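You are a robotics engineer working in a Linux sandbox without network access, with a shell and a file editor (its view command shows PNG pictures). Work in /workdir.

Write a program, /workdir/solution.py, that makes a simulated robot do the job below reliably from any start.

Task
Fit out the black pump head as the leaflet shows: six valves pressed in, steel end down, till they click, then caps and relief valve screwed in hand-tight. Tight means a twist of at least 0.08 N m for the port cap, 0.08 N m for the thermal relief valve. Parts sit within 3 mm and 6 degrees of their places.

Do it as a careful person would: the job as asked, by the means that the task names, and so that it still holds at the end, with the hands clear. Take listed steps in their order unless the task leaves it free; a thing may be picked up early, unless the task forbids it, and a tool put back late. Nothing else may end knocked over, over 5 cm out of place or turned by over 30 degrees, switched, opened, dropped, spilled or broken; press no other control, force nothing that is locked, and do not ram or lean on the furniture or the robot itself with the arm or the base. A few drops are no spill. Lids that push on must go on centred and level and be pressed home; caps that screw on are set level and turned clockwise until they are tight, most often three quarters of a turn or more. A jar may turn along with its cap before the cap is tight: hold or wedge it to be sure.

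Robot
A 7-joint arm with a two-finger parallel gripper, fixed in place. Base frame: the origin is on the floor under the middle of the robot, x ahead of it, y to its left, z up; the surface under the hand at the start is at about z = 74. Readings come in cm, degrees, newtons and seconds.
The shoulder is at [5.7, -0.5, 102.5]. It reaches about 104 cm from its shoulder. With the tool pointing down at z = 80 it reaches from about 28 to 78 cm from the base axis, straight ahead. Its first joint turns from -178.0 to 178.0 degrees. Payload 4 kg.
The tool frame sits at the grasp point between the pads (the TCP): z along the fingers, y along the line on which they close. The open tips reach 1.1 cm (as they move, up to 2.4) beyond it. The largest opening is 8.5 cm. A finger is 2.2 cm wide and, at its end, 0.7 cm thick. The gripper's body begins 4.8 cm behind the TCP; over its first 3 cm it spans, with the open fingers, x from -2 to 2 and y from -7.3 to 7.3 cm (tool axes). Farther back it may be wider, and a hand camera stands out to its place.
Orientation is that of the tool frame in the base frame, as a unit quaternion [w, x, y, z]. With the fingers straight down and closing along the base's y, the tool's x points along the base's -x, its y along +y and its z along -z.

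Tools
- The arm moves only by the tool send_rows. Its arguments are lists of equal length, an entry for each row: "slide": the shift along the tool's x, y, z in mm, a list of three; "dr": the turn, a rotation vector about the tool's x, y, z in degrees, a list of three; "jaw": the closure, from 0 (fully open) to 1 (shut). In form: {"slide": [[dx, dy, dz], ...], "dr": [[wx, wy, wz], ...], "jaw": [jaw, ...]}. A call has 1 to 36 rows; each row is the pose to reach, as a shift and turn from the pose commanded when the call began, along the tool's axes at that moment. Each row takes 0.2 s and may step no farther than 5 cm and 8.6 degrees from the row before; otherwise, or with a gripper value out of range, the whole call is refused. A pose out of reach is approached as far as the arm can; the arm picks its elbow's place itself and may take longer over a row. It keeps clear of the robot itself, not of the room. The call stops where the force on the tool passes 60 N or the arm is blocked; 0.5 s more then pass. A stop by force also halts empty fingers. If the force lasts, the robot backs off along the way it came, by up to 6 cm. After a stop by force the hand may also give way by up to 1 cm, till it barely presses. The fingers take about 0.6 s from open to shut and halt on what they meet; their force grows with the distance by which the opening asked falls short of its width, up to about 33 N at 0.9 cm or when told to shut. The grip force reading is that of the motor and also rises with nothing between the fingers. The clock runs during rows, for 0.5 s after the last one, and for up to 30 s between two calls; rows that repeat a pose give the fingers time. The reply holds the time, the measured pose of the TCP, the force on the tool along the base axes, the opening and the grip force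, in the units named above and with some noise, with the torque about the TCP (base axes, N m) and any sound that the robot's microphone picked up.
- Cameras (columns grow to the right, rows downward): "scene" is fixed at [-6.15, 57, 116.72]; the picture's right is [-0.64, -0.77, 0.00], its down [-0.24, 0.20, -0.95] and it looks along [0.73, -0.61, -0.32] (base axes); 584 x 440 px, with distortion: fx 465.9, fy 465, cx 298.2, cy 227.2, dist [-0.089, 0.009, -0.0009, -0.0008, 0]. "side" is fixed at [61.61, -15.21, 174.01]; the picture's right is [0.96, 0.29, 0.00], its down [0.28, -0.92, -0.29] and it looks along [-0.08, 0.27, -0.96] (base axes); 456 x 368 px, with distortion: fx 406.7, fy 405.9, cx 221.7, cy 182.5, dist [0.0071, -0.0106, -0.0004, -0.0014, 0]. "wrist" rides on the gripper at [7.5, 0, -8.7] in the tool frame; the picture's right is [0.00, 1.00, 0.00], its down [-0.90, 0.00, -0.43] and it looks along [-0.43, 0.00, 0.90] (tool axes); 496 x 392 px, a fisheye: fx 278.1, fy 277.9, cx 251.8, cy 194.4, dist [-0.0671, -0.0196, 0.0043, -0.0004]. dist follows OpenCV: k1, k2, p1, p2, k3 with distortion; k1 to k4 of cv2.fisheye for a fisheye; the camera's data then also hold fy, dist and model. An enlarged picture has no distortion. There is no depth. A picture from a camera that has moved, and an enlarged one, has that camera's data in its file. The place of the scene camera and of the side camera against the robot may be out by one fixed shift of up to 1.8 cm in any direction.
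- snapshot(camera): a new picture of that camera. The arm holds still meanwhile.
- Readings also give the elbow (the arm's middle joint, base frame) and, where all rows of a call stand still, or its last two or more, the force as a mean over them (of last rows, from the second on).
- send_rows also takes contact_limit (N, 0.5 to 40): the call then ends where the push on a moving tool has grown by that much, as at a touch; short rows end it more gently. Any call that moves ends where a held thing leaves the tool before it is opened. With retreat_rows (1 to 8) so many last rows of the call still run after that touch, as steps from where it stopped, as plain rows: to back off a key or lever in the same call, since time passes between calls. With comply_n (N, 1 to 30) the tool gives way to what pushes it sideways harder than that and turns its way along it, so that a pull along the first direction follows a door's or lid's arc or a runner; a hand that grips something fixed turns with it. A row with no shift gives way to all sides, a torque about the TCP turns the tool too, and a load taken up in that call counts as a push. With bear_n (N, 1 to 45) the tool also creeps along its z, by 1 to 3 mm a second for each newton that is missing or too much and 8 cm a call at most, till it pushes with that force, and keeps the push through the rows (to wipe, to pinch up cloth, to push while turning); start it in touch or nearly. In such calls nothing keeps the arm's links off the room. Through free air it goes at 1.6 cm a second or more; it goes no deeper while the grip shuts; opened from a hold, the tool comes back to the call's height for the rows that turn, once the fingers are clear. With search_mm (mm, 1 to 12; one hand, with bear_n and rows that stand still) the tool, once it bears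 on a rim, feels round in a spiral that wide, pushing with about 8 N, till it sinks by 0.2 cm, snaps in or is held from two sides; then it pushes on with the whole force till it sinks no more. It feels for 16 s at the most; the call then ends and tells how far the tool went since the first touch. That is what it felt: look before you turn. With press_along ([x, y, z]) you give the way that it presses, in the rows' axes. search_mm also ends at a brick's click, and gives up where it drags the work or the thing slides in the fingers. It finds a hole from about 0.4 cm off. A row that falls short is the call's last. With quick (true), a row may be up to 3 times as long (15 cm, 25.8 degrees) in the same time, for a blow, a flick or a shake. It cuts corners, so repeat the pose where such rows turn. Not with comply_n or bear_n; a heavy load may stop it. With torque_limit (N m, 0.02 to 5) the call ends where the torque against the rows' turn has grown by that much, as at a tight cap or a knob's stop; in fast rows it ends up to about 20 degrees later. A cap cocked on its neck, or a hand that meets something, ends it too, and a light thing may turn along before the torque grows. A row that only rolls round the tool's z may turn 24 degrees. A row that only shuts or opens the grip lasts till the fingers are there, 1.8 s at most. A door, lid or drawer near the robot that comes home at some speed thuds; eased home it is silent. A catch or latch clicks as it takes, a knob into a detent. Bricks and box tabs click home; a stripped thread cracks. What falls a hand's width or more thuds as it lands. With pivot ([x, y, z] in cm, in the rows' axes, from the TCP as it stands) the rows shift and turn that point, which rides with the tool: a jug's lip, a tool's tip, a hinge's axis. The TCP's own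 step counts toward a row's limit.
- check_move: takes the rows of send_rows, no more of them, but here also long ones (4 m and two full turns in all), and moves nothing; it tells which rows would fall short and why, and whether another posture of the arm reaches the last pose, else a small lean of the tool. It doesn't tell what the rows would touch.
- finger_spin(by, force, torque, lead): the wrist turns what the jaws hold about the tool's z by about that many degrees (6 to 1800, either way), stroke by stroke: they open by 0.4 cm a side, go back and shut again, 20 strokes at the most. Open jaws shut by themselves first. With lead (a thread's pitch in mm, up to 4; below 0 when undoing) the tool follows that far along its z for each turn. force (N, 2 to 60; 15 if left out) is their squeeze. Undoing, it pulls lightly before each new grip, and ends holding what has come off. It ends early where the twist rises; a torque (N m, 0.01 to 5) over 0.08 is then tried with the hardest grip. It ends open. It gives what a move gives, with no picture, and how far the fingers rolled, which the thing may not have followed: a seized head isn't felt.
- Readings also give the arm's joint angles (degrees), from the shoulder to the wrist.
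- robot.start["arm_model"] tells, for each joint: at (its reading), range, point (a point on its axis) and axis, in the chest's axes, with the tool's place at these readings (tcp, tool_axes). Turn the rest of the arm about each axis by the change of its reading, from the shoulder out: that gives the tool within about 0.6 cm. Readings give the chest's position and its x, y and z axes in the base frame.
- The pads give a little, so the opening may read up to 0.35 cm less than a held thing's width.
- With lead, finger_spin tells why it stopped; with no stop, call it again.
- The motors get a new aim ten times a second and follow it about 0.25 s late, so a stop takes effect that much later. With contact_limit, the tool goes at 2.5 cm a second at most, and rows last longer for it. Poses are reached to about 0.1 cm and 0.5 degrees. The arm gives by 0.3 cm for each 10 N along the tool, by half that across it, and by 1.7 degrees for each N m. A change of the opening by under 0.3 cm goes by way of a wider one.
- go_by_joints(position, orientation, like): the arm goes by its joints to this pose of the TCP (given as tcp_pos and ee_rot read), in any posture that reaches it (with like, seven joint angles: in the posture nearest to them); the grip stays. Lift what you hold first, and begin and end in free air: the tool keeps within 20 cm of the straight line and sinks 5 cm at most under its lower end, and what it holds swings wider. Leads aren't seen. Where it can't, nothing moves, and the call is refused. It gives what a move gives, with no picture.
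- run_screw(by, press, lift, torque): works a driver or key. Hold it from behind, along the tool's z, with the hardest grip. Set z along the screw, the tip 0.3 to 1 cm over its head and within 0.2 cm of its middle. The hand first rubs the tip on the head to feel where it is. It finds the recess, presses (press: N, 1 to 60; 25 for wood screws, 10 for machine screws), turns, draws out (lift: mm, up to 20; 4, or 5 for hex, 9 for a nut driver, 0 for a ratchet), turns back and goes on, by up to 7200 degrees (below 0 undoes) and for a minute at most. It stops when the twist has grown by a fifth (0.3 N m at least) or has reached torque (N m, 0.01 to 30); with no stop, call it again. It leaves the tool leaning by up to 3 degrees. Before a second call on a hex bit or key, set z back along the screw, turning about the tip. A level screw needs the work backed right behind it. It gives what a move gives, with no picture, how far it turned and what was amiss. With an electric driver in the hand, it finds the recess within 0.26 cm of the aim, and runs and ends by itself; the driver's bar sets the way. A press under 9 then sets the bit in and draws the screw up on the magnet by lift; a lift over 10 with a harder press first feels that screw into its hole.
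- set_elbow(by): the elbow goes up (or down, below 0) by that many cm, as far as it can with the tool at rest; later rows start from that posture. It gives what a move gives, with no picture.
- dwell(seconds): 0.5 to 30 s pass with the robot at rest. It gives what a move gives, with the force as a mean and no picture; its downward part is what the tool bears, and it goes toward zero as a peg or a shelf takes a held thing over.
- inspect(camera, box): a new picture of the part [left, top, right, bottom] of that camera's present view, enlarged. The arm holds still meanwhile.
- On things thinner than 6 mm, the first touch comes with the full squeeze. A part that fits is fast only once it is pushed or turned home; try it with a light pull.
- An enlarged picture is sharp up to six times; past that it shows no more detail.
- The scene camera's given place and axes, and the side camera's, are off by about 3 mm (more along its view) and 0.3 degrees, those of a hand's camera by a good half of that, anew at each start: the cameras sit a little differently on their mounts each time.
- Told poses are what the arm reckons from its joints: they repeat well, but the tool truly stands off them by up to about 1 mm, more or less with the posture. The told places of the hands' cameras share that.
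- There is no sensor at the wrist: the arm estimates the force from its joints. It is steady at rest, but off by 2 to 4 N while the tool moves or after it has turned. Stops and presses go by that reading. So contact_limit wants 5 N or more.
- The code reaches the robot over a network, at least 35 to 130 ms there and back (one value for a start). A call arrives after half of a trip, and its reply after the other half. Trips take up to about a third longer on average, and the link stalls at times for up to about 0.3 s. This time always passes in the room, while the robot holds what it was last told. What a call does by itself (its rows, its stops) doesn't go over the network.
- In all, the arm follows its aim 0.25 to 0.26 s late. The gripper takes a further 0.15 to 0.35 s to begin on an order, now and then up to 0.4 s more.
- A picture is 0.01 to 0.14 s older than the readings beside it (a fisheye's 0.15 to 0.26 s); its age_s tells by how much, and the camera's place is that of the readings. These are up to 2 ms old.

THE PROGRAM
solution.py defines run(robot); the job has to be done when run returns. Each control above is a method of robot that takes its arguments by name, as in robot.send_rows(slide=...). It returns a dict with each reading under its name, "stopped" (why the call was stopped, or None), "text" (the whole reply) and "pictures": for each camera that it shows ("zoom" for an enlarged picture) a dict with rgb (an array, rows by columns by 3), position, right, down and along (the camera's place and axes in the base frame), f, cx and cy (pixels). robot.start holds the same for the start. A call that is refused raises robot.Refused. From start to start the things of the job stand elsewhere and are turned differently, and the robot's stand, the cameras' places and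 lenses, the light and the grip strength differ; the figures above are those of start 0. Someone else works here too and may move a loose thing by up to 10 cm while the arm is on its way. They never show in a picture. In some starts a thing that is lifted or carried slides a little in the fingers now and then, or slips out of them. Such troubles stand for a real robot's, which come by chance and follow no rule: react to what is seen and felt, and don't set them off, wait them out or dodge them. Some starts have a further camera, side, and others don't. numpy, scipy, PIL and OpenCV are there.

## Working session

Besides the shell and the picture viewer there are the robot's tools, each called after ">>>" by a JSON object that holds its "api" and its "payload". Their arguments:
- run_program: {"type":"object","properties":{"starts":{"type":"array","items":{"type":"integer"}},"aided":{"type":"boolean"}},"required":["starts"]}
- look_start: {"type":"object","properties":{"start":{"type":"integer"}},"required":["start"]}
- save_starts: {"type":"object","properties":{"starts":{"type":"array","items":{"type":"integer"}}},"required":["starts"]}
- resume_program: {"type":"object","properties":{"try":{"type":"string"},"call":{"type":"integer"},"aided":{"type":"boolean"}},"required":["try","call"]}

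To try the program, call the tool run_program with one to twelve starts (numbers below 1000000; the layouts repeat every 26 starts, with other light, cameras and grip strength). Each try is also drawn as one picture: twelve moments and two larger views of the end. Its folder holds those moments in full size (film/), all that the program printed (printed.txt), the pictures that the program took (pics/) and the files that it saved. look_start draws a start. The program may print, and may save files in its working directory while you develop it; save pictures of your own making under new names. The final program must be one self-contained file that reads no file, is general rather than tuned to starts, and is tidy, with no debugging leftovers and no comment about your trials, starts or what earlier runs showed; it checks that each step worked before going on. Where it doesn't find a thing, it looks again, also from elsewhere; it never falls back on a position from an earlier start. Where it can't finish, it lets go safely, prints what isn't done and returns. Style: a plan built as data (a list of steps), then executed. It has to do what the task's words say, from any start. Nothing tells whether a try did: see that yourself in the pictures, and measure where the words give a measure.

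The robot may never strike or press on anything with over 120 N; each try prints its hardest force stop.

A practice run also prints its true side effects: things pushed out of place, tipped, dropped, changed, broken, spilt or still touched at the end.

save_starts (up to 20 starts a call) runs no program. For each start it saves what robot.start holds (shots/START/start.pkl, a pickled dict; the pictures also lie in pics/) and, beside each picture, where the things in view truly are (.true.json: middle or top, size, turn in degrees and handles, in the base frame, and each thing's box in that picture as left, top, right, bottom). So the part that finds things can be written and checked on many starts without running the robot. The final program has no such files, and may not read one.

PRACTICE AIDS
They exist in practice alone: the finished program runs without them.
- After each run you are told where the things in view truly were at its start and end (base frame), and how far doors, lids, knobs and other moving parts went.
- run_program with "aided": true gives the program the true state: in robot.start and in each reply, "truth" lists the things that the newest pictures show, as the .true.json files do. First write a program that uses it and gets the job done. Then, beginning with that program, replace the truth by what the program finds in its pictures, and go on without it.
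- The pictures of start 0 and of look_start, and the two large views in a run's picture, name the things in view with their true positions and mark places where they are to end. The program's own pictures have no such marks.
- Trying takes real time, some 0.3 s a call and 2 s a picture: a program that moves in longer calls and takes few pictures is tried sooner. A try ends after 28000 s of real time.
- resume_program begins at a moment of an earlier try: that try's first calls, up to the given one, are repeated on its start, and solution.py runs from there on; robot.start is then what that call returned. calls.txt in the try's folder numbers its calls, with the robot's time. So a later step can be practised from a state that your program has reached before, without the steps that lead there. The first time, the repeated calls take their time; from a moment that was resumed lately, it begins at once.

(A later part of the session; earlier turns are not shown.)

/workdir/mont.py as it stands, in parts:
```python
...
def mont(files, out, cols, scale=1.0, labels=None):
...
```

```bash
cd /workdir && cat e6.py && cat mk.sh && cat mont.py && ls runs
```

```text
KINDS={'valve':dict(name='check valve',h=2.4,depth=0.85,open=3.2,w=1.63,sink=1.3,r=1.0),
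       'cap':dict(name='port cap',h=2.2,depth=0.95,open=4.2,w=2.69,sink=0.2,r=1.6),
       'relief':dict(name='thermal relief valve',h=4.3,depth=1.3,open=3.2,w=1.5,sink=0.2,r=1.3)}
def need_lean(a,pos,yaw):
    for lean in np.arange(0,36,1.0):
        w=np.array(pos)-WRIST*hand_down(yaw,lean)[:,2]
        if np.linalg.norm(w-[*a.axis,102.5])<ARM_SPAN: return lean
    return None
def run(robot):
    robot=Spy(robot)
    try: job(robot)
    finally: robot.save()
def job(robot):
    a=Arm(robot)
    world=[dict(t) for t in robot.start['truth']]
    def upd():
        for t in robot.truth or []:
            c=[w for w in world if w['name']==t['name']]
            if c:
                w=min(c,key=lambda w:np.linalg.norm(np.subtract(w['centre'],t['centre'])))
                if np.linalg.norm(np.subtract(w['centre'],t['centre']))<0.15: continue
            print('   changed',t)
    def held(k):
        T=[t for t in a.reply.get('truth') or robot.truth if t['name']==k['name']]
        if not T: print('   held: none');return
        t=min(T,key=lambda t:np.linalg.norm(t['centre']-a.at-3*a.turned[:,2]))
        print('   held',(a.turned.T@(t['centre']-a.at)).round(2),'tilt',t['tilt'],'yaw',t['yaw'],t['centre'])
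    v=View(robot.start['pictures']['wrist'])
    sc,h,z=spot_head(v,v.eye[:2]+[8,0],45,[79.6],range(0,360,3),0.2);print(sc,h)
    b=a.bearing(h)
    a.reset([*(h[:2]-4*heading(b)),105],b)
    robot.tag='survey'
    a.move(rest=1);a.snapshot()
    for y in (b-90,b+90):
        a.move([*(h[:2]+8*heading(y)-2*heading(b)),105],y,rest=2);a.snapshot()
    views=[];robot.tag='head'
    for y in (b+90,b,b-90):
        a.move([*(h[:2]-4*heading(y)),88],y,width=8.5,rest=2)
        views.append(a.zoom(at_height(h[:2],79.6),10))
    edges=[ring_edges(v,h,79.6) for v in views]
    h,m,q=fit_head(views,edges,h,79.6);print(h,m,q)
    spot=port_places(h)[[0,1,3,4]].mean(0)
    a.move([*spot,83.2],b,width=0)
    a.move([*spot,80.5],contact_limit=6,step=0.25)
    rim=a.at[2]-TIP;print('rim',rim)
    a.move([*spot,86.5])
    h,a.mount,q=fit_head(views,edges,h,rim);print('HEAD',h.tolist(),a.mount.tolist(),q,rim)
    bench=rim-RIM
    ports=port_places(h)
    for kind,pi in PLAN:
        k=KINDS[kind];robot.tag=f'{kind} {pi}';print('==',kind,pi)
        c=[w for w in world if w['name']==k['name'] and not w.get('used')]
        w=max(c,key=lambda w:np.linalg.norm(np.array(w['centre'][:2])-a.axis)) if pi%2==0 else c[0]
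        w['used']=True
        xy=np.array(w['centre'][:2]);b=a.bearing(xy)
        p=[*(xy-4*heading(b)),86.5];l=need_lean(a,p,b)
        a.move(p,b,l,width=k['open'],rest=2)
        a.zoom(at_height(xy,bench+1.5),3.5)
        T=[t for t in robot.truth if t['name']==k['name'] and t['centre'][2]<77]
        if not T: print('   MISSING');a.snapshot();continue
        t=min(T,key=lambda t:np.linalg.norm(np.array(t['centre'][:2])-xy))
        if np.linalg.norm(np.array(t['centre'][:2])-xy)>0.15: print('   MOVED',xy,t);a.snapshot()
        xy=np.array(t['centre'][:2]);b=a.bearing(xy)
        yaws=b+np.arange(-90,91,10) if kind!='cap' else [y for y in t['yaw']+90+60*np.arange(-9,9) if abs(y-b)<=100]
        best=None;tip=np.array([*xy,bench+k['h']-k['depth']])
        for y in yaws:
            l=need_lean(a,[*xy,86.5],y)
            if l is None: continue
            R=hand_down(y,l);pos=tip-(TIP-(0.3 if l>0 else 0)*l/20)*R[:,2]+[0,0,0.01*l];P=pos+hand_points(k['open'])@R.T
            g=head_gap(P,h,bench).min()
            for o in world:
                if not o.get('used'): g=min(g,block_gap(np.linalg.norm(P[:,:2]-o['centre'][:2],axis=1)-max(o['size'][:2])/2,P[:,2]-o['foot_top_z'][1]).min())
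            s=min(g,1.0)-0.002*abs(y-b)-0.02*l
            if best is None or s>best[0]: best=(s,g,y,l,pos)
        s,g,y,l,pos=best;print('   grasp gap %.2f yaw %.0f lean %.0f'%(g,y-b,l))
        a.follow([(*pos[:2],86.5,y,l),(*(pos+[0,0,3]),y,l)],rest=2)
        a.zoom(at_height(xy,bench+1.5),3);held(k)
        a.move(pos,contact_limit=8,step=0.5)
        a.move(width=0,rest=1);held(k)
        foot=at_height(xy,bench)-a.at;mid=a.turned.T@(foot+[0,0,k['h']-1])
        a.zoom(a.at+a.turned@mid,2.5)
        top=rim+2.8-foot[2]
        ok=a.move([*pos[:2],top],step=2.5);held(k)
        y2=y-b+a.bearing(ports[pi]);foot=turn(UP,y2-y)@foot
        goal=at_height(ports[pi],rim-k['sink'])-foot
        ok=ok and a.follow([(*goal[:2],top,y2,l),(*goal[:2],rim+1.6-foot[2],y2,l)],step=3,rest=2);held(k)
        if not ok or a.width<0.8:
            print('   LOST');robot.dwell(seconds=2);a.move([*a.pos[:2],95],lean=0,width=8.5,rest=2);a.snapshot();print(robot.truth);continue
        a.zoom(a.at+a.turned@mid,2.5)
        a.move(goal-[0,0,0.9],contact_limit=12 if kind=='valve' else 6,step=0.4);held(k)
        print('   end err',(a.at-goal).round(2))
        if kind!='valve' and SPIN:
            if l>0:
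                a.move(width=k['open']);a.move([*ports[pi],rim-k['sink']+k['h']-k['depth']+TIP+0.1],lean=0,step=0.5)
            for i in range(3):
                a.note(robot.finger_spin(by=1400,force=20,torque=0.25,lead=1.5));a.sync();held(k)
                if a.reply['stopped']: break
        a.move(width=k['open']-0.2)
        a.move([*a.pos[:2],86.5+(kind=='relief')*2]);held(k)
        if abs(a.reply['joint angles'][2])>25 or abs(a.yaw-a.bearing(a.pos))>100: a.reset([*a.pos[:2],92],a.bearing(a.pos))
    robot.tag='end'
    b=a.bearing(h)
    a.move([*(h[:2]-4*heading(b)),90],b,0,width=8.5,rest=2);a.zoom(at_height(h[:2],79.6),10)
PLAN=[('valve',i) for i in range(6)]+[('cap',i) for i in range(6)]+[('relief',6)]
SPIN=False
#!/bin/bash
cat base.py arm.py dev.py "$@" > solution.py
import sys, numpy as np
from PIL import Image, ImageDraw
def mont(files, out, cols, scale=1.0, labels=None):
    ims=[Image.open(f).convert('RGB') if isinstance(f,str) else Image.fromarray(f) for f in files]
    ims=[i.resize((int(i.width*scale),int(i.height*scale)),Image.LANCZOS) for i in ims]
    w=max(i.width for i in ims);h=max(i.height for i in ims)
    rows=(len(ims)+cols-1)//cols
    M=Image.new('RGB',(w*cols,h*rows))
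    for k,i in enumerate(ims):
        d=ImageDraw.Draw(i); d.text((3,3),str(labels[k]) if labels else (files[k][-34:] if isinstance(files[k],str) else str(k)),fill=(255,255,0))
        M.paste(i,((k%cols)*w,(k//cols)*h))
    M.save(out)
if __name__=='__main__':
    mont(sys.argv[4:],sys.argv[1],int(sys.argv[2]),float(sys.argv[3]))
003_start0
004_start0
005_start0
006_start0
007_start1
007_start2
007_start3
007_start4
008_start1
008_start10
008_start11
008_start12
008_start2
008_start3
008_start4
008_start5
008_start6
008_start7
008_start8
008_start9
```

```bash
cd /workdir && ls runs/008_start1 && cut -c1-260 runs/008_start1/printed.txt | sed -e 's/ q=\[[^]]*\]//' | head -150
```

```text
calls.txt
film
film.png
pics
pics.pkl
printed.txt
solution.py
0.7429842352867126 [ 61.9   27.93 315.  ]
  #1 go_by_joints t=10.7 p=[58.33, 26.1, 104.99] F=[-0.6, -1.9, 5.3] w=8.51 g=0.1  
  #2 send_rows t=11.7 p=[58.33, 26.1, 105.0] F=[-0.7, -1.3, 5.6] w=8.51 g=0.0  
  #4 send_rows t=15.2 p=[63.7, 19.83, 105.0] F=[-0.7, -3.2, 3.6] w=8.51 g=0.0  
  #6 send_rows t=18.5 p=[59.83, 27.69, 105.06] F=[-0.9, -3.5, 4.4] w=8.51 g=0.1  
  #7 send_rows t=21.7 p=[56.55, 34.23, 105.02] F=[0.3, -4.1, 2.9] w=8.51 g=0.1  
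  #9 send_rows t=24.1 p=[63.65, 24.35, 87.97] F=[1.2, -2.9, 3.3] w=8.51 g=0.1  
  #11 send_rows t=27.6 p=[58.32, 26.13, 87.98] F=[-0.1, -4.1, 5.8] w=8.51 g=0.0  
  #13 send_rows t=31.1 p=[60.12, 31.48, 88.03] F=[1.5, -4.6, 2.6] w=8.51 g=0.0  
[ 62.02961638  28.07548611 315.06917063] [ 0.01116491 -0.0934374   0.03141121 -0.00039008  0.00075553  0.00026123] 1.0
  #15 send_rows t=35.4 p=[60.4, 29.71, 83.16] F=[-0.1, -3.5, 4.6] w=0.0 g=18.6  
  #16 send_rows{'contact_limit': 6} t=37.5 p=[60.43, 29.68, 82.18] F=[-0.1, -0.1, 0.5] w=0.0 g=18.3 stopped in row 7: the force on the tool changed by as much as was asked; the commanded pose now lies on the row's line, as far alon
rim 79.83000000000001
  #17 send_rows t=38.5 p=[60.26, 29.73, 86.47] F=[1.1, -0.7, -1.1] w=0.0 g=18.7  
HEAD [62.02966631622837, 28.074376351573232, 315.06912725436695] [0.010874866105847873, 0.0035923989827047432, -0.1763321417253765, -0.0005113791204785713, 0.0007689942829092919, 0.0002659769001153484] 1.0 79.83000000000001
== valve 0
  #18 send_rows t=40.1 p=[71.5, 32.47, 86.53] F=[-1.0, -0.9, -0.5] w=3.19 g=0.1  
   grasp gap 2.65 yaw 0 lean 14
  #20 send_rows t=41.8 p=[74.62, 34.01, 81.01] F=[-0.8, 0.1, -1.3] w=3.19 g=0.1  
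   held [-0.9   0.05  5.76] tilt 0 yaw -138.0 [75.1, 34.2, 75.2]
  #22 send_rows{'contact_limit': 8} t=43.7 p=[74.59, 34.0, 77.97] F=[1.9, 0.3, 1.4] w=3.19 g=0.1  
  #23 send_rows t=45.1 p=[74.58, 34.04, 78.07] F=[1.9, 0.5, 0.4] w=1.63 g=22.8  
   held [-0.26  0.05  2.89] tilt 1 yaw -138.0 [75.0, 34.2, 75.2]
  #25 send_rows t=46.6 p=[74.55, 34.05, 86.48] F=[2.7, -1.6, -0.5] w=1.63 g=22.6  
   held [-0.24  0.06  2.91] tilt 1 yaw -138.0 [75.0, 34.2, 83.6]
  #26 send_rows t=48.9 p=[59.96, 32.9, 85.23] F=[1.0, -0.4, 1.1] w=1.63 g=22.4  
   held [-0.18 -0.03  2.87] tilt 1 yaw -133.0 [60.4, 33.2, 82.4]
  #28 send_rows{'contact_limit': 12} t=51.8 p=[60.1, 32.91, 82.42] F=[1.2, 3.1, 1.2] w=1.63 g=22.9 stopped in row 10: the force on the tool changed by as much as was asked; the commanded pose now lies on the row's line, as far alon
   held [-0.13  0.01  2.88] tilt 1 yaw -133.0 [60.6, 33.2, 79.6]
   end err [0.07 0.02 0.05]
  #29 send_rows t=53.1 p=[60.01, 32.94, 82.43] F=[0.5, 1.7, -1.0] w=3.04 g=0.0  ['heard: snap']
  #30 send_rows t=54.1 p=[59.95, 32.9, 86.53] F=[-1.1, 2.5, -0.9] w=3.04 g=0.0  
   held [-1.05  0.07  6.99] tilt 0 yaw -133.0 [60.6, 33.2, 79.5]
== valve 1
  #31 send_rows t=56.5 p=[35.81, 24.2, 86.53] F=[-0.5, 0.1, -1.1] w=3.25 g=0.0  
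   grasp gap 3.51 yaw 0 lean 0
  #33 send_rows t=58.3 p=[38.89, 26.71, 81.17] F=[-1.7, 0.7, -0.5] w=3.25 g=0.0  
   held [0.11 0.06 5.97] tilt 0 yaw -15.0 [39.0, 26.7, 75.2]
  #35 send_rows{'contact_limit': 8} t=60.2 p=[38.93, 26.66, 78.14] F=[2.3, 2.2, -0.1] w=3.25 g=0.1  
  #36 send_rows t=61.6 p=[38.84, 26.67, 78.12] F=[2.0, 0.6, -1.1] w=1.67 g=23.2  
   held [ 0.21 -0.    2.92] tilt 1 yaw -14.0 [39.0, 26.8, 75.2]
  #38 send_rows t=63.1 p=[38.84, 26.69, 86.6] F=[1.4, 0.8, -0.9] w=1.67 g=23.1  
   held [0.2  0.01 2.9 ] tilt 1 yaw -14.0 [39.0, 26.8, 83.7]
  #39 send_rows t=66.1 p=[63.57, 29.81, 85.27] F=[0.5, -1.7, -0.3] w=1.67 g=22.4  
   held [ 0.16 -0.01  2.87] tilt 1 yaw -26.0 [63.7, 29.9, 82.4]
  #41 send_rows{'contact_limit': 12} t=69.1 p=[63.66, 29.85, 82.37] F=[3.0, 3.0, 0.6] w=1.67 g=22.9 stopped in row 10: the force on the tool changed by as much as was asked; the commanded pose now lies on the row's line, as far alo
   held [0.21 0.06 2.87] tilt 0 yaw -26.0 [63.9, 29.9, 79.5]
   end err [ 0.03  0.   -0.05]
  #42 send_rows t=70.4 p=[63.54, 29.82, 82.35] F=[0.6, 1.9, -0.3] w=3.04 g=0.0  
  #43 send_rows t=71.6 p=[63.56, 29.88, 86.5] F=[0.8, 2.0, -0.9] w=3.04 g=0.1  
   held [0.33 0.13 7.  ] tilt 0 yaw -26.0 [63.9, 29.9, 79.5]
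== valve 2
  #44 send_rows t=73.4 p=[59.53, 43.38, 86.46] F=[0.1, 2.5, -0.4] w=3.25 g=0.0  
   grasp gap 1.02 yaw 30 lean 8
  #46 send_rows t=75.9 p=[62.46, 45.57, 80.99] F=[0.5, 3.8, -1.3] w=3.25 g=0.1  
   held [-0.34  0.23  5.79] tilt 0 yaw -146.0 [62.8, 45.9, 75.2]
  #48 send_rows{'contact_limit': 8} t=77.8 p=[62.52, 45.59, 77.92] F=[0.8, -1.2, 3.6] w=3.25 g=0.1  
  #49 send_rows t=79.2 p=[62.5, 45.6, 78.06] F=[0.3, -0.7, 0.8] w=1.67 g=22.9  
   held [0.06 0.06 2.89] tilt 0 yaw -146.0 [62.7, 46.0, 75.2]
  #51 send_rows t=80.9 p=[62.52, 45.6, 86.33] F=[1.3, -0.6, 1.5] w=1.67 g=22.7  
   held [0.06 0.04 2.86] tilt 0 yaw -146.0 [62.7, 46.0, 83.5]
  #52 send_rows t=83.5 p=[66.57, 26.34, 85.23] F=[1.1, -1.6, 1.7] w=1.63 g=22.7  
   held [ 0.06 -0.02  2.86] tilt 1 yaw -173.0 [66.8, 26.7, 82.4]
  #54 send_rows{'contact_limit': 12} t=86.4 p=[66.69, 26.33, 82.78] F=[-0.8, 0.4, -0.3] w=1.67 g=22.9 stopped in row 10: the force on the tool changed by as much as was asked; the commanded pose now lies on the row's line, as far
   held [ 0.04 -0.05  2.81] tilt 7 yaw -172.0 [66.9, 26.7, 80.0]
   end err [ 0.01 -0.06  0.42]
  #55 send_rows t=87.6 p=[66.58, 26.38, 82.76] F=[-0.8, 0.9, -1.8] w=3.04 g=0.1  
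  #56 send_rows t=88.4 p=[66.56, 26.43, 86.49] F=[-0.7, 2.0, -2.2] w=3.04 g=0.0  
   held [-0.23  0.46  6.72] tilt 25 yaw -177.0 [67.3, 26.7, 79.8]
== valve 3
  #57 send_rows t=91.0 p=[39.08, 18.35, 86.75] F=[-2.1, 1.3, -0.8] w=3.25 g=0.1  
   grasp gap 2.62 yaw 0 lean 0
  #59 send_rows t=92.7 p=[42.55, 20.29, 81.34] F=[0.6, -0.5, -1.5] w=3.25 g=0.1  
   held [0.14 0.16 6.14] tilt 0 yaw 80.0 [42.7, 20.2, 75.2]
  #61 send_rows{'contact_limit': 8} t=94.6 p=[42.56, 20.29, 78.29] F=[-0.9, -0.2, 0.8] w=3.25 g=0.0  
  #62 send_rows t=96.0 p=[42.55, 20.29, 78.32] F=[-1.0, -0.5, 0.0] w=1.63 g=22.5  
   held [0.07 0.02 3.12] tilt 1 yaw 80.0 [42.6, 20.3, 75.2]
  #64 send_rows t=97.5 p=[42.57, 20.28, 86.91] F=[-0.4, 0.7, -0.3] w=1.63 g=22.8  
   held [0.06 0.   3.11] tilt 1 yaw 80.0 [42.6, 20.3, 83.8]
  #65 send_rows t=99.9 p=[56.72, 29.72, 85.61] F=[-1.1, 0.7, 0.3] w=1.63 g=22.7  
   held [ 0.13 -0.02  3.11] tilt 1 yaw 81.0 [56.8, 29.8, 82.5]
  #67 send_rows{'contact_limit': 12} t=102.7 p=[56.91, 29.64, 83.1] F=[-0.1, 1.4, 0.6] w=1.63 g=23.1 stopped in row 10: the force on the tool changed by as much as was asked; the commanded pose now lies on the row's line, as far al
   held [0.1 0.  3.1] tilt 2 yaw 80.0 [57.0, 29.7, 80.0]
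   end err [0.05 0.   0.48]
  #68 send_rows t=104.0 p=[56.75, 29.68, 83.04] F=[-1.0, 1.0, 0.5] w=3.04 g=0.0  
  #69 send_rows t=104.8 p=[56.76, 29.7, 86.41] F=[0.3, -0.2, -1.7] w=3.04 g=0.1  
   held [0.28 0.24 6.81] tilt 0 yaw 78.0 [57.1, 29.6, 79.6]
== valve 4
  #70 send_rows t=107.0 p=[61.62, 39.64, 86.35] F=[-0.7, -0.2, 0.8] w=3.25 g=0.0  
   grasp gap 1.37 yaw 0 lean 6
  #72 send_rows t=108.7 p=[64.66, 41.82, 80.86] F=[-0.4, -0.1, 0.5] w=3.25 g=0.0  
   held [-0.14  0.19  5.67] tilt 0 yaw 0.0 [65.1, 41.9, 75.2]
  #74 send_rows{'contact_limit': 8} t=110.6 p=[64.67, 41.79, 77.85] F=[0.3, -0.9, -0.2] w=3.25 g=0.1  
  #75 send_rows t=112.0 p=[64.67, 41.79, 77.89] F=[0.0, -1.9, 0.7] w=1.67 g=22.8  
   held [0.13 0.02 2.72] tilt 1 yaw 0.0 [65.0, 42.0, 75.2]
  #77 send_rows t=113.5 p=[64.66, 41.87, 86.1] F=[0.8, 0.1, -0.9] w=1.67 g=22.6  
   held [0.15 0.01 2.73] tilt 1 yaw 0.0 [65.0, 42.1, 83.4]
  #78 send_rows t=115.9 p=[59.58, 26.31, 85.05] F=[0.4, -1.2, -1.1] w=1.67 g=23.0  
   held [0.2  0.   2.68] tilt 1 yaw -10.0 [60.0, 26.5, 82.4]
  #80 send_rows{'contact_limit': 12} t=118.5 p=[59.75, 26.39, 82.74] F=[0.0, 1.5, 0.7] w=1.67 g=22.5 stopped in row 10: the force on the tool changed by as much as was asked; the commanded pose now lies on the row's line, as far al
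   held [0.11 0.04 2.66] tilt 7 yaw -11.0 [60.1, 26.5, 80.1]
   end err [-0.07  0.12  0.55]
  #81 send_rows t=119.8 p=[59.62, 26.34, 82.71] F=[-0.9, 0.5, 0.7] w=3.04 g=0.0  
  #82 send_rows t=120.6 p=[59.68, 26.28, 86.49] F=[-1.1, 2.0, -1.1] w=3.04 g=0.0  
   held [0.17 0.41 6.74] tilt 31 yaw -10.0 [60.6, 26.3, 79.8]
== valve 5
  #83 send_rows t=122.4 p=[44.32, 29.96, 86.51] F=[-0.1, 2.1, 0.5] w=3.19 g=0.2  
   grasp gap 1.41 yaw 0 lean 0
  #85 send_rows t=124.2 p=[47.48, 32.47, 81.18] F=[-1.5, 1.3, 0.1] w=3.19 g=0.1  
   held [ 0.17 -0.01  5.98] tilt 0 yaw 89.0 [47.6, 32.6, 75.2]
  #87 send_rows{'contact_limit': 8} t=126.1 p=[47.47, 32.52, 78.11] F=[-0.6, -0.5, 0.4] w=3.15 g=0.0  
  #88 send_rows t=127.5 p=[47.47, 32.52, 78.13] F=[-0.4, -0.8, 1.2] w=1.63 g=23.3  
   held [0.15 0.03 2.93] tilt 0 yaw 89.0 [47.6, 32.6, 75.2]
  #90 send_rows t=129.0 p=[47.48, 32.43, 86.55] F=[-0.5, -0.2, 0.2] w=1.63 g=22.5  
   held [0.14 0.03 2.95] tilt 0 yaw 89.0 [47.6, 32.5, 83.6]
  #91 send_rows t=131.6 p=[63.3, 22.96, 85.28] F=[-1.4, 0.1, 1.2] w=1.63 g=22.6  
   held [0.11 0.01 2.98] tilt 0 yaw 73.0 [63.4, 23.0, 82.3]
  #93 send_rows{'contact_limit': 12} t=134.6 p=[63.41, 23.08, 82.43] F=[3.1, -1.6, 0.4] w=1.63 g=23.4 stopped in row 10: the force on the tool changed by as much as was asked; the commanded pose now lies on the row's line, as far a
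   held [0.17 0.06 2.93] tilt 0 yaw 73.0 [63.6, 23.1, 79.5]
   end err [0.04 0.06 0.  ]
  #94 send_rows t=135.9 p=[63.28, 23.0, 82.43] F=[2.3, 1.1, -1.2] w=3.04 g=0.0  
  #95 send_rows t=136.9 p=[63.29, 23.0, 86.46] F=[2.6, 1.8, 1.2] w=3.04 g=0.0  
   held [0.3  0.03 6.96] tilt 0 yaw 73.0 [63.6, 23.1, 79.5]
== cap 0
  #96 send_rows t=139.1 p=[54.72, 45.23, 86.46] F=[1.1, 0.3, -0.3] w=4.2 g=0.0  
   grasp gap 4.37 yaw -4 lean 2
  #98 send_rows t=140.8 p=[57.56, 47.86, 80.76] F=[2.0, 0.5, -0.4] w=4.2 g=0.0  
   held [ 0.01 -0.01  5.66] tilt 0 yaw -51.0 [57.7, 48.0, 75.1]
  #100 send_rows{'contact_limit': 8} t=142.8 p=[57.57, 47.91, 77.84] F=[0.1, 0.3, 1.4] w=4.2 g=0.1  
  #101 send_rows t=144.2 p=[57.58, 47.87, 77.84] F=[-0.3, 0.3, 1.1] w=2.68 g=22.2  
   held [0.03 0.06 2.74] tilt 0 yaw -51.0 [57.7, 47.9, 75.1]
  #103 send_rows t=145.7 p=[57.63, 47.9, 86.28] F=[-0.4, -0.4, -1.6] w=2.68 g=23.0  
   held [ 0.03 -0.03  2.78] tilt 0 yaw -51.0 [57.7, 48.0, 83.5]
  #104 send_rows t=148.1 p=[60.31, 32.86, 85.07] F=[-0.7, -0.4, 0.2] w=2.68 g=22.3  
   held [0.01 0.01 2.77] tilt 0 yaw -63.0 [60.4, 32.9, 82.3]
  #106 send_rows{'contact_limit': 6} t=150.2 p=[60.44, 33.11, 83.24] F=[2.6, 1.5, 1.4] w=2.68 g=23.4 stopped in row 7: the force on the tool changed by as much as was asked; the commanded pose now lies on the row's line, as far alo
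   held [0.07 0.01 2.75] tilt 0 yaw -63.0 [60.6, 33.2, 80.5]
   end err [0.05 0.12 0.  ]
  #107 send_rows t=151.4 p=[60.28, 32.92, 83.22] F=[0.3, -0.9, -1.3] w=4.05 g=0.0  
  #108 send_rows t=152.3 p=[60.29, 32.87, 86.51] F=[1.2, -0.5, -0.4] w=4.05 g=0.1  
   held [ 0.24 -0.16  6.02] tilt 0 yaw -63.0 [60.6, 33.2, 80.5]
== cap 1
  #109 send_rows t=154.9 p=[54.39, 3.53, 86.78] F=[1.7, 0.0, -1.0] w=4.24 g=0.1  
   grasp gap 3.36 yaw 21 lean 0
  #111 send_rows t=157.0 p=[58.34, 3.89, 81.08] F=[0.3, -0.5, 0.0] w=4.24 g=0.1  
   held [ 0.31 -0.15  5.98] tilt 0 yaw 55.0 [58.5, 4.1, 75.1]
  #113 send_rows{'contact_limit': 8} t=158.9 p=[58.29, 3.82, 78.09] F=[2.4, 1.1, -0.4] w=4.24 g=0.0  
  #114 send_rows t=160.3 p=[58.29, 3.84, 78.12] F=[2.0, 0.4, 0.6] w=2.72 g=22.7  
   held [ 0.39 -0.03  3.01] tilt 1 yaw 55.0 [58.6, 4.0, 75.1]
  #116 send_rows t=161.8 p=[58.42, 3.95, 86.75] F=[1.8, -1.1, -1.3] w=2.72 g=22.7  
```

```bash
cd /workdir && cat > an4.py <<'E'
import re,sys,glob,numpy as np
for s in range(1,13):
    txt=open(f'runs/008_start{s}/printed.txt').read()
    print('START',s,[l for l in txt.split('\n') if l.startswith('HEAD')][0][:0], re.search(r'rim (\S+)',txt).group(1)[:5])
    for blk in txt.split('== ')[1:]:
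        L=blk.split('\n')
        H=[l for l in L if l.strip().startswith('held')]
        f=lambda l:re.sub(r'\s+',' ',l.replace('held','').split('yaw')[0]).replace('[ ','[').replace('tilt ','t').strip()
        g=[l for l in L if 'grasp gap' in l]
        e=[l for l in L if 'end err' in l]
        flags=[w for w in ('LOST','MOVED','MISSING','left the tool','snap','thud') if w in blk]
        if len(H)>=6 and ('LOST' not in flags):
            d=np.array([float(x) for x in re.findall(r'-?\d+\.\d*',f(H[1]))[:3]])-np.array([float(x) for x in re.findall(r'-?\d+\.\d*',f(H[3]))[:3]])
            t=int(f(H[3]).split('t')[-1])
            if np.abs(d).max()>0.13 or t>2: print('  SLIDE',L[0],g[0].split('yaw')[1],'|',f(H[1]),'|',f(H[2]),'|',f(H[3]),flags)
        elif flags: print('  ',L[0],flags,' | '.join(f(h) for h in H[1:]))
E
python an4.py
```

```text
START 1  79.83
START 2  79.85
  SLIDE cap 3  10 lean 0 | [-0.21 -0.04 2.78] t0 | [-0.16 0. 2.76] t0 | [-0.14 -0.02 3.17] t1 []
   relief 6 ['LOST', 'left the tool'] [-0.11 -0.05 3.36] t2 | [0.14 -0.77 11.31] t5 | [-0.51 4.3 12.85] t95
START 3  79.76
   cap 5 ['LOST'] [-0.02 -0.04 3.73] t0 | [-1.000e-02 0.000e+00 1.213e+01] t0 | [-2.68 -2.67 4.95] t47
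START 4  79.85
START 5  79.80
START 6  79.79
   valve 3 ['LOST'] [0.31 7.99 2.9 ] t0 | [0.29 8.01 11.35] t0 | [4.56 -2.54 5.82] t0
START 7  79.86
START 8  79.85
   cap 5 ['LOST', 'left the tool'] [0.06 0.05 2.75] t0 | [0.02 0.03 2.7 ] t0 | [0.92 -4.94 4.35] t90
START 9  79.81
START 10  79.83
  SLIDE cap 0  -30 lean 3 | [-0.2 0.02 2.68] t1 | [-0.19 0.01 2.59] t1 | [-0.14 0.04 2.71] t3 []
   cap 1 ['LOST', 'left the tool'] [0.03 -0.03 2.73] t1 | [5.52 1.72 11.16] t180 | [5.46 1.9 11.17] t180
   cap 5 ['LOST', 'left the tool'] [0.02 0.06 2.67] t0 | [0.63 -2.58 10.83] t90 | [0.58 -2.3 10.81] t90
START 11  79.85
START 12  79.82
   valve 4 ['LOST'] [-5.01 -7.25 2.96] t0 | [5.56 -5.31 6.76] t27 | [-1.05 -4.67 5.56] t27
```

```bash
cd /workdir && cat > blk.py <<'E'
import sys,re
txt=open(f'runs/{sys.argv[1]}/printed.txt').read()
for blk in txt.split('== ')[1:]:
    if blk.startswith(tuple(sys.argv[2:])):
        for l in blk.split('\n'):
            l=re.sub(r' q=\[[^]]*\]','',l)
            l=l.replace('the force on the tool changed by as much as was asked; the commanded pose now lies on the row\'s line, as far along it as the tool got','CONTACT')
            print(l[:230])
E
python blk.py 008_start3 'cap 5'; python blk.py 008_start6 'valve 3'; python blk.py 008_start12 'valve 4'; python blk.py 008_start10 'cap 0' 'cap 1' 'cap 5';python blk.py 008_start8 'cap 5'; python blk.py 008_start2 'cap 3' relief
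```

```text
cap 5
  #161 send_rows t=205.5 p=[46.24, -29.98, 86.48] F=[-0.1, 0.1, -1.3] w=4.21 g=0.0  
   grasp gap 1.28 yaw -15 lean 0
  #163 send_rows t=207.5 p=[49.48, -32.35, 80.77] F=[-0.7, -0.2, -0.1] w=4.21 g=0.0  
   held [-0.05 -0.04  5.67] tilt 0 yaw -22.0 [49.5, -32.3, 75.1]
  #165 send_rows{'contact_limit': 8} t=209.5 p=[49.5, -32.36, 78.84] F=[0.3, 0.4, 1.1] w=4.21 g=0.1 stopped in row 6: the force on the tool changed by as much as was asked; the commanded pose now lies on the row's line, as far alo
  #166 send_rows t=210.9 p=[49.5, -32.31, 78.83] F=[0.0, 0.5, -0.3] w=0.0 g=27.7  
   held [-0.02 -0.04  3.73] tilt 0 yaw -22.0 [49.5, -32.3, 75.1]
  #168 send_rows t=212.3 p=[49.53, -32.21, 87.23] F=[0.3, 0.2, -0.9] w=0.0 g=27.6  
   held [-1.000e-02  0.000e+00  1.213e+01] tilt 0 yaw -22.0 [49.5, -32.3, 75.1]
  #169 send_rows t=214.1 p=[51.38, -23.65, 85.97] F=[-0.3, 0.9, -0.1] w=0.0 g=27.2  
   held [-2.68 -2.67  4.95] tilt 47 yaw -87.0 [51.2, -19.9, 81.0]
   LOST
  #170 dwell{'seconds': 2} t=216.6 p=[51.38, -23.66, 85.97] F=[-0.3, 1.0, 0.0] w=0.0 g=27.0  
  #171 send_rows t=218.2 p=[51.45, -23.66, 94.98] F=[0.1, -0.3, -0.4] w=8.53 g=0.1  
[{'name': 'check valve', 'centre': [56.3, -19.0, 79.5], 'size': [1.9, 1.9, 2.4], 'yaw': -174.0, 'tilt': 0, 'foot_top_z': [78.3, 80.7]}, {'name': 'check valve', 'centre': [51.3, -14.4, 79.5], 'size': [1.9, 1.9, 2.4], 'yaw': 6.0, 't

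valve 3
  #57 send_rows t=94.5 p=[43.54, 8.19, 86.55] F=[0.3, -1.2, 1.6] w=3.2 g=0.2  
   grasp gap 2.47 yaw 0 lean 0
  #59 send_rows t=96.4 p=[47.45, 9.0, 81.13] F=[0.3, -0.8, 0.0] w=3.2 g=0.1  
   held [0.41 7.98 5.9 ] tilt 0 yaw -159.0 [49.5, 1.3, 75.2]
  #61 send_rows{'contact_limit': 8} t=98.5 p=[47.45, 9.02, 78.15] F=[0.4, -0.3, 0.8] w=3.2 g=0.0  
  #62 send_rows t=100.1 p=[47.46, 9.02, 78.13] F=[0.1, 0.5, 0.8] w=0.0 g=32.1  
   held [0.31 7.99 2.9 ] tilt 0 yaw -159.0 [49.5, 1.3, 75.2]
  #64 send_rows t=101.7 p=[47.49, 9.01, 86.58] F=[-0.3, 0.5, 0.6] w=0.0 g=32.4  
   held [ 0.29  8.01 11.35] tilt 0 yaw -159.0 [49.5, 1.3, 75.2]
  #65 send_rows t=103.8 p=[56.99, 15.25, 85.33] F=[-0.2, 0.1, 1.1] w=0.0 g=32.7  
   held [ 4.56 -2.54  5.82] tilt 0 yaw -47.0 [60.6, 19.0, 79.5]
   LOST
  #66 dwell{'seconds': 2} t=106.4 p=[56.99, 15.25, 85.34] F=[0.3, 0.2, 0.8] w=0.0 g=33.0  
  #67 send_rows t=108.1 p=[57.04, 15.24, 95.08] F=[0.3, 1.9, 0.4] w=8.48 g=0.1  
[{'name': 'check valve', 'centre': [63.9, 15.8, 79.5], 'size': [1.9, 1.9, 2.4], 'yaw': 110.0, 'tilt': 0, 'foot_top_z': [78.3, 80.7]}, {'name': 'check valve', 'centre': [67.1, 12.8, 79.8], 'size': [1.9, 1.9, 2.4], 'yaw': 116.0, 'ti

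valve 4
  #70 send_rows t=103.4 p=[41.0, -20.27, 86.5] F=[0.4, 0.3, -0.7] w=3.24 g=0.1  
   grasp gap 1.18 yaw 10 lean 0
  #72 send_rows t=105.2 p=[44.46, -22.27, 81.07] F=[-0.7, 0.0, -0.7] w=3.24 g=0.0  
   held [ 5.57 -5.29  1.27] tilt 27 yaw -72.0 [51.5, -19.2, 79.8]
  #74 send_rows{'contact_limit': 8} t=107.1 p=[44.43, -22.24, 78.11] F=[1.6, -0.4, 0.9] w=3.24 g=0.0  
  #75 send_rows t=108.6 p=[44.42, -22.24, 78.13] F=[1.6, -0.6, 0.8] w=0.0 g=22.9  
   held [-5.01 -7.25  2.96] tilt 0 yaw 96.0 [42.2, -13.7, 75.2]
  #77 send_rows t=110.0 p=[44.47, -22.3, 86.56] F=[1.1, 0.7, 0.1] w=0.0 g=22.2  
   held [ 5.56 -5.31  6.76] tilt 27 yaw -72.0 [51.5, -19.2, 79.8]
  #78 send_rows t=111.8 p=[51.06, -23.97, 85.36] F=[1.6, -0.1, 0.2] w=0.0 g=22.7  
   held [-1.05 -4.67  5.56] tilt 27 yaw -72.0 [51.5, -19.2, 79.8]
   LOST
  #79 dwell{'seconds': 2} t=114.5 p=[51.06, -23.97, 85.37] F=[1.1, -0.3, -0.1] w=0.0 g=22.2  
  #80 send_rows t=116.1 p=[51.12, -24.03, 94.97] F=[1.1, -0.4, 0.2] w=8.51 g=0.0  
[{'name': 'check valve', 'centre': [56.3, -24.0, 79.5], 'size': [1.9, 1.9, 2.4], 'yaw': 56.0, 'tilt': 0, 'foot_top_z': [78.3, 80.7]}, {'name': 'check valve', 'centre': [51.5, -19.2, 79.8], 'size': [1.9, 1.9, 2.4], 'yaw': -72.0, 't

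cap 0
  #96 send_rows t=137.6 p=[62.32, -35.87, 86.42] F=[0.8, 0.1, -1.8] w=4.23 g=0.2  
   grasp gap 4.38 yaw -30 lean 3
  #98 send_rows t=140.0 p=[65.59, -37.9, 80.72] F=[0.2, 0.2, -1.0] w=4.23 g=0.0  
   held [-0.21 -0.21  5.62] tilt 0 yaw -152.0 [65.8, -37.9, 75.1]
  #100 send_rows{'contact_limit': 8} t=141.9 p=[65.66, -37.94, 77.8] F=[0.6, 0.4, -0.6] w=4.23 g=0.1  
  #101 send_rows t=143.5 p=[65.65, -37.94, 77.79] F=[1.4, 0.3, 0.4] w=2.73 g=20.4  
   held [-0.2   0.02  2.68] tilt 1 yaw -153.0 [65.6, -37.9, 75.1]
  #103 send_rows t=145.0 p=[65.54, -37.93, 86.2] F=[2.7, 0.7, -1.8] w=2.73 g=20.6  
   held [-0.19  0.01  2.59] tilt 1 yaw -153.0 [65.5, -37.9, 83.6]
  #104 send_rows t=147.6 p=[55.94, -19.67, 84.91] F=[1.1, -0.3, 1.2] w=2.67 g=20.3  
   held [-0.14  0.04  2.71] tilt 3 yaw -141.0 [55.9, -19.7, 82.2]
  #106 send_rows{'contact_limit': 6} t=149.0 p=[55.95, -19.69, 84.62] F=[1.2, -0.7, 1.1] w=2.67 g=20.9 stopped in row 3: the force on the tool changed by as much as was asked; the commanded pose now lies on the row's line, as far 
   held [-0.11 -0.04  2.82] tilt 3 yaw -141.0 [56.0, -19.7, 81.8]
   end err [-0.09 -0.11  1.43]
  #107 send_rows t=150.3 p=[55.96, -19.69, 84.62] F=[1.4, -1.0, 0.1] w=4.03 g=0.1  
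  #108 send_rows t=151.1 p=[55.97, -19.73, 86.5] F=[-0.1, -1.9, -1.2] w=4.03 g=0.0  
   held [-0.18  0.29  5.5 ] tilt 44 yaw -149.0 [55.8, -20.0, 81.0]

cap 1
  #109 send_rows t=153.3 p=[40.29, -33.92, 86.46] F=[1.2, 0.9, -0.4] w=4.23 g=0.1  
   grasp gap 1.53 yaw 12 lean 0
  #111 send_rows t=155.2 p=[43.18, -36.77, 80.84] F=[0.2, 0.1, -1.3] w=4.23 g=0.0  
   held [ 0.04 -0.01  5.74] tilt 0 yaw -63.0 [43.2, -36.8, 75.1]
  #113 send_rows{'contact_limit': 8} t=157.1 p=[43.18, -36.8, 77.83] F=[0.3, -0.6, 1.6] w=4.23 g=0.0  
  #114 send_rows t=158.6 p=[43.17, -36.8, 77.83] F=[-0.6, -1.0, 1.1] w=2.67 g=20.4  
   held [ 0.03 -0.03  2.73] tilt 1 yaw -63.0 [43.2, -36.8, 75.1]
  #116 send_rows t=160.1 p=[43.16, -36.8, 86.26] F=[0.6, -0.3, -1.0] w=0.0 g=16.6  
   held [ 5.52  1.72 11.16] tilt 180 yaw 134.0 [46.8, -41.3, 75.1]
  #117 send_rows t=160.9 p=[43.27, -36.7, 86.26] F=[0.3, 0.2, 1.3] w=0.0 g=16.8 stopped in row 2: the held thing left the tool; the commanded pose is now the measured one 
   held [ 5.46  1.9  11.17] tilt 180 yaw 134.0 [46.8, -41.3, 75.1]
   LOST
  #118 dwell{'seconds': 2} t=163.5 p=[43.17, -36.77, 86.26] F=[-1.1, -0.7, 0.9] w=0.0 g=17.3  
  #119 send_rows t=165.1 p=[43.23, -36.76, 95.03] F=[-0.4, -1.1, -1.1] w=8.47 g=0.0  
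[{'name': 'check valve', 'centre': [56.3, -24.0, 79.5], 'size': [1.9, 1.9, 2.4], 'yaw': -91.0, 'tilt': 0, 'foot_top_z': [78.3, 80.7]}, {'name': 'check valve', 'centre': [56.5, -28.4, 79.8], 'size': [1.9, 1.9, 2.4], 'yaw': 10.0, 't

cap 5
  #161 send_rows t=213.6 p=[34.38, -35.05, 86.48] F=[-0.4, 0.5, -0.8] w=4.23 g=0.1  
   grasp gap 7.33 yaw 19 lean 0
  #163 send_rows t=215.8 p=[36.94, -38.13, 80.79] F=[-1.1, -1.1, -0.1] w=4.23 g=0.0  
   held [ 0.04 -0.06  5.69] tilt 0 yaw -62.0 [37.0, -38.1, 75.1]
  #165 send_rows{'contact_limit': 8} t=217.7 p=[36.9, -38.13, 77.76] F=[2.7, 1.7, 0.9] w=4.23 g=0.1  
  #166 send_rows t=219.1 p=[36.91, -38.14, 77.77] F=[3.3, 2.1, 0.4] w=2.67 g=20.8  
   held [0.02 0.06 2.67] tilt 0 yaw -62.0 [36.9, -38.2, 75.1]
  #168 send_rows t=220.8 p=[36.9, -38.16, 86.13] F=[3.0, 1.8, -1.4] w=0.0 g=16.1  
   held [ 0.63 -2.58 10.83] tilt 90 yaw -56.0 [38.8, -36.3, 75.3]
  #169 send_rows t=221.6 p=[37.06, -37.98, 86.1] F=[3.3, 0.7, 0.5] w=0.0 g=16.0 stopped in row 1: the held thing left the tool; the commanded pose is now the measured one 
   held [ 0.58 -2.3  10.81] tilt 90 yaw -56.0 [38.8, -36.3, 75.3]
   LOST
  #170 dwell{'seconds': 2} t=224.2 p=[36.89, -38.14, 86.14] F=[2.6, 1.8, 0.4] w=0.0 g=16.3  
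  #171 send_rows t=225.8 p=[36.94, -38.12, 95.07] F=[1.7, 1.6, -0.9] w=8.53 g=0.1  
[{'name': 'check valve', 'centre': [56.3, -24.0, 79.5], 'size': [1.9, 1.9, 2.4], 'yaw': -91.0, 'tilt': 0, 'foot_top_z': [78.3, 80.7]}, {'name': 'check valve', 'centre': [56.3, -28.6, 79.6], 'size': [1.9, 1.9, 2.4], 'yaw': 8.0, 'ti

cap 5
  #161 send_rows t=219.9 p=[32.71, -33.46, 86.56] F=[1.5, 1.7, -0.5] w=4.2 g=0.1  
   grasp gap 7.63 yaw -1 lean 0
  #163 send_rows t=221.8 p=[35.22, -36.59, 80.86] F=[1.6, 1.0, -1.0] w=4.2 g=0.0  
   held [ 0.07 -0.06  5.76] tilt 0 yaw 158.0 [35.3, -36.6, 75.1]
  #165 send_rows{'contact_limit': 8} t=223.8 p=[35.2, -36.63, 77.82] F=[-1.1, 0.0, 1.1] w=4.2 g=0.1  
  #166 send_rows t=225.2 p=[35.21, -36.62, 77.85] F=[-0.9, 0.1, 1.0] w=2.72 g=29.9  
   held [0.06 0.05 2.75] tilt 0 yaw 158.0 [35.2, -36.7, 75.1]
  #168 send_rows t=226.8 p=[35.22, -36.57, 86.3] F=[0.1, -0.7, -0.3] w=2.72 g=29.9  
   held [0.02 0.03 2.7 ] tilt 0 yaw 158.0 [35.2, -36.6, 83.6]
  #169 send_rows t=229.0 p=[51.17, -28.64, 85.57] F=[-0.7, 0.0, -0.4] w=0.0 g=23.9 stopped in row 8: the held thing left the tool; the commanded pose is now the measured one 
   held [ 0.92 -4.94  4.35] tilt 90 yaw 141.0 [54.6, -25.0, 81.2]
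   LOST
  #170 dwell{'seconds': 2} t=231.6 p=[51.17, -28.66, 85.59] F=[-0.9, 0.1, -0.1] w=0.0 g=24.3  
  #171 send_rows t=233.2 p=[51.14, -28.66, 95.09] F=[-1.3, -0.5, 0.0] w=8.51 g=0.0  
[{'name': 'check valve', 'centre': [56.3, -23.9, 79.6], 'size': [1.9, 1.9, 2.4], 'yaw': -43.0, 'tilt': 1, 'foot_top_z': [78.4, 80.9]}, {'name': 'check valve', 'centre': [51.3, -19.4, 79.5], 'size': [1.9, 1.9, 2.4], 'yaw': 45.0, 't

cap 3
  #135 send_rows t=175.1 p=[54.89, 20.59, 86.52] F=[0.3, -0.2, -0.2] w=4.24 g=0.0  
   grasp gap 4.70 yaw 10 lean 0
  #137 send_rows t=176.9 p=[58.54, 22.22, 80.9] F=[1.0, 0.2, 0.1] w=4.24 g=0.0  
   held [-0.14  0.05  5.8 ] tilt 0 yaw -57.0 [58.5, 22.1, 75.1]
  #139 send_rows{'contact_limit': 8} t=178.7 p=[58.58, 22.2, 77.87] F=[-0.4, -0.1, 0.3] w=4.24 g=0.0  
  #140 send_rows t=180.5 p=[58.58, 22.18, 77.88] F=[0.3, 0.5, 0.2] w=2.68 g=22.7  
   held [-0.21 -0.04  2.78] tilt 0 yaw -57.0 [58.4, 22.1, 75.1]
  #142 send_rows t=181.9 p=[58.61, 22.18, 86.36] F=[-0.3, 0.3, -0.7] w=2.68 g=22.5  
   held [-0.16  0.    2.76] tilt 0 yaw -57.0 [58.5, 22.1, 83.6]
  #143 send_rows t=184.3 p=[44.79, 32.49, 85.07] F=[-0.3, 1.0, -1.2] w=2.68 g=22.9  
   held [-0.14 -0.02  3.17] tilt 1 yaw -40.0 [44.7, 32.4, 81.9]
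  #145 send_rows{'contact_limit': 6} t=186.1 p=[44.73, 32.44, 83.62] F=[0.1, 0.8, 0.6] w=2.68 g=23.4 stopped in row 6: the force on the tool changed by as much as was asked; the commanded pose now lies on the row's line, as far al
   held [-0.2  -0.02  3.12] tilt 0 yaw -40.0 [44.6, 32.3, 80.5]
   end err [-0.04  0.03  0.34]
  #146 send_rows t=187.3 p=[44.81, 32.53, 83.65] F=[0.2, 0.2, -0.1] w=4.0 g=0.0  
  #147 send_rows t=188.1 p=[44.82, 32.42, 86.44] F=[-0.3, -1.0, 0.6] w=4.0 g=0.1  
   held [-0.25 -0.11  5.94] tilt 0 yaw -40.0 [44.6, 32.3, 80.5]

relief 6
  #174 send_rows t=218.6 p=[48.37, 17.64, 86.5] F=[0.5, -0.4, -0.4] w=3.25 g=0.0  
   grasp gap 6.57 yaw 0 lean 0
  #176 send_rows t=220.2 p=[52.13, 19.16, 82.59] F=[-0.7, -0.7, -0.2] w=3.25 g=0.0  
   held [-0.07 -0.17  6.49] tilt 0 yaw -54.0 [52.0, 19.3, 76.1]
  #178 send_rows{'contact_limit': 8} t=222.0 p=[52.11, 19.2, 79.53] F=[0.9, 0.8, -0.3] w=3.25 g=0.0  
  #179 send_rows t=223.4 p=[52.12, 19.19, 79.56] F=[1.3, -1.1, -0.6] w=1.72 g=22.7  
   held [-0.11 -0.05  3.36] tilt 2 yaw -54.0 [52.0, 19.2, 76.2]
  #181 send_rows t=224.8 p=[52.05, 19.21, 88.01] F=[1.1, 0.4, -0.7] w=0.0 g=18.5  
   held [ 0.14 -0.77 11.31] tilt 5 yaw -54.0 [51.9, 20.0, 76.7]
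  #182 send_rows t=225.6 p=[51.76, 19.92, 87.99] F=[-0.5, 3.9, -0.5] w=0.0 g=18.5 stopped in row 2: the held thing left the tool; the commanded pose is now the measured one 
   held [-0.51  4.3  12.85] tilt 95 yaw 27.0 [53.0, 15.9, 75.1]
   LOST
  #183 dwell{'seconds': 2} t=228.2 p=[51.93, 19.5, 87.99] F=[2.6, 0.3, 0.7] w=0.0 g=18.5  
  #184 send_rows t=230.0 p=[51.89, 19.61, 95.02] F=[1.6, 0.6, -0.6] w=8.53 g=0.0  
[{'name': 'check valve', 'centre': [44.3, 39.1, 79.5], 'size': [1.9, 1.9, 2.4], 'yaw': 45.0, 'tilt': 0, 'foot_top_z': [78.3, 80.7]}, {'name': 'check valve', 'centre': [44.6, 32.3, 79.6], 'size': [1.9, 1.9, 2.4], 'yaw': 98.0, 'tilt
  #186 send_rows t=232.0 p=[43.56, 34.32, 89.88] F=[1.5, 0.2, -0.8] w=8.53 g=0.1  
```

```bash
cd /workdir && cat > v1.py <<'E'
import pickle,sys
from mont import mont
P=pickle.load(open('runs/008_start1/pics.pkl','rb'))
for i,p in enumerate(P[:14]): print(i,p['n'],p['tag'],p['pic']['rgb'].shape,round(p['pic']['f']))
sel=[p for p in P if p['tag'] in('valve 1','cap 1','relief 6')]
mont([p['pic']['rgb'] for p in sel],'v/a.png',4,0.8,[p['tag'] for p in sel])
E
python v1.py
```

```text
0 3 survey (392, 496, 3) 278
1 5 survey (392, 496, 3) 278
2 8 survey (392, 496, 3) 278
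3 10 head (496, 496, 3) 306
4 12 head (496, 496, 3) 306
5 14 head (496, 496, 3) 306
6 19 valve 0 (496, 496, 3) 1353
7 21 valve 0 (496, 496, 3) 1308
8 24 valve 0 (496, 496, 3) 1287
9 27 valve 0 (496, 496, 3) 1287
10 32 valve 1 (496, 496, 3) 1252
11 34 valve 1 (496, 496, 3) 1308
12 37 valve 1 (496, 496, 3) 1278
13 40 valve 1 (496, 496, 3) 1278
```

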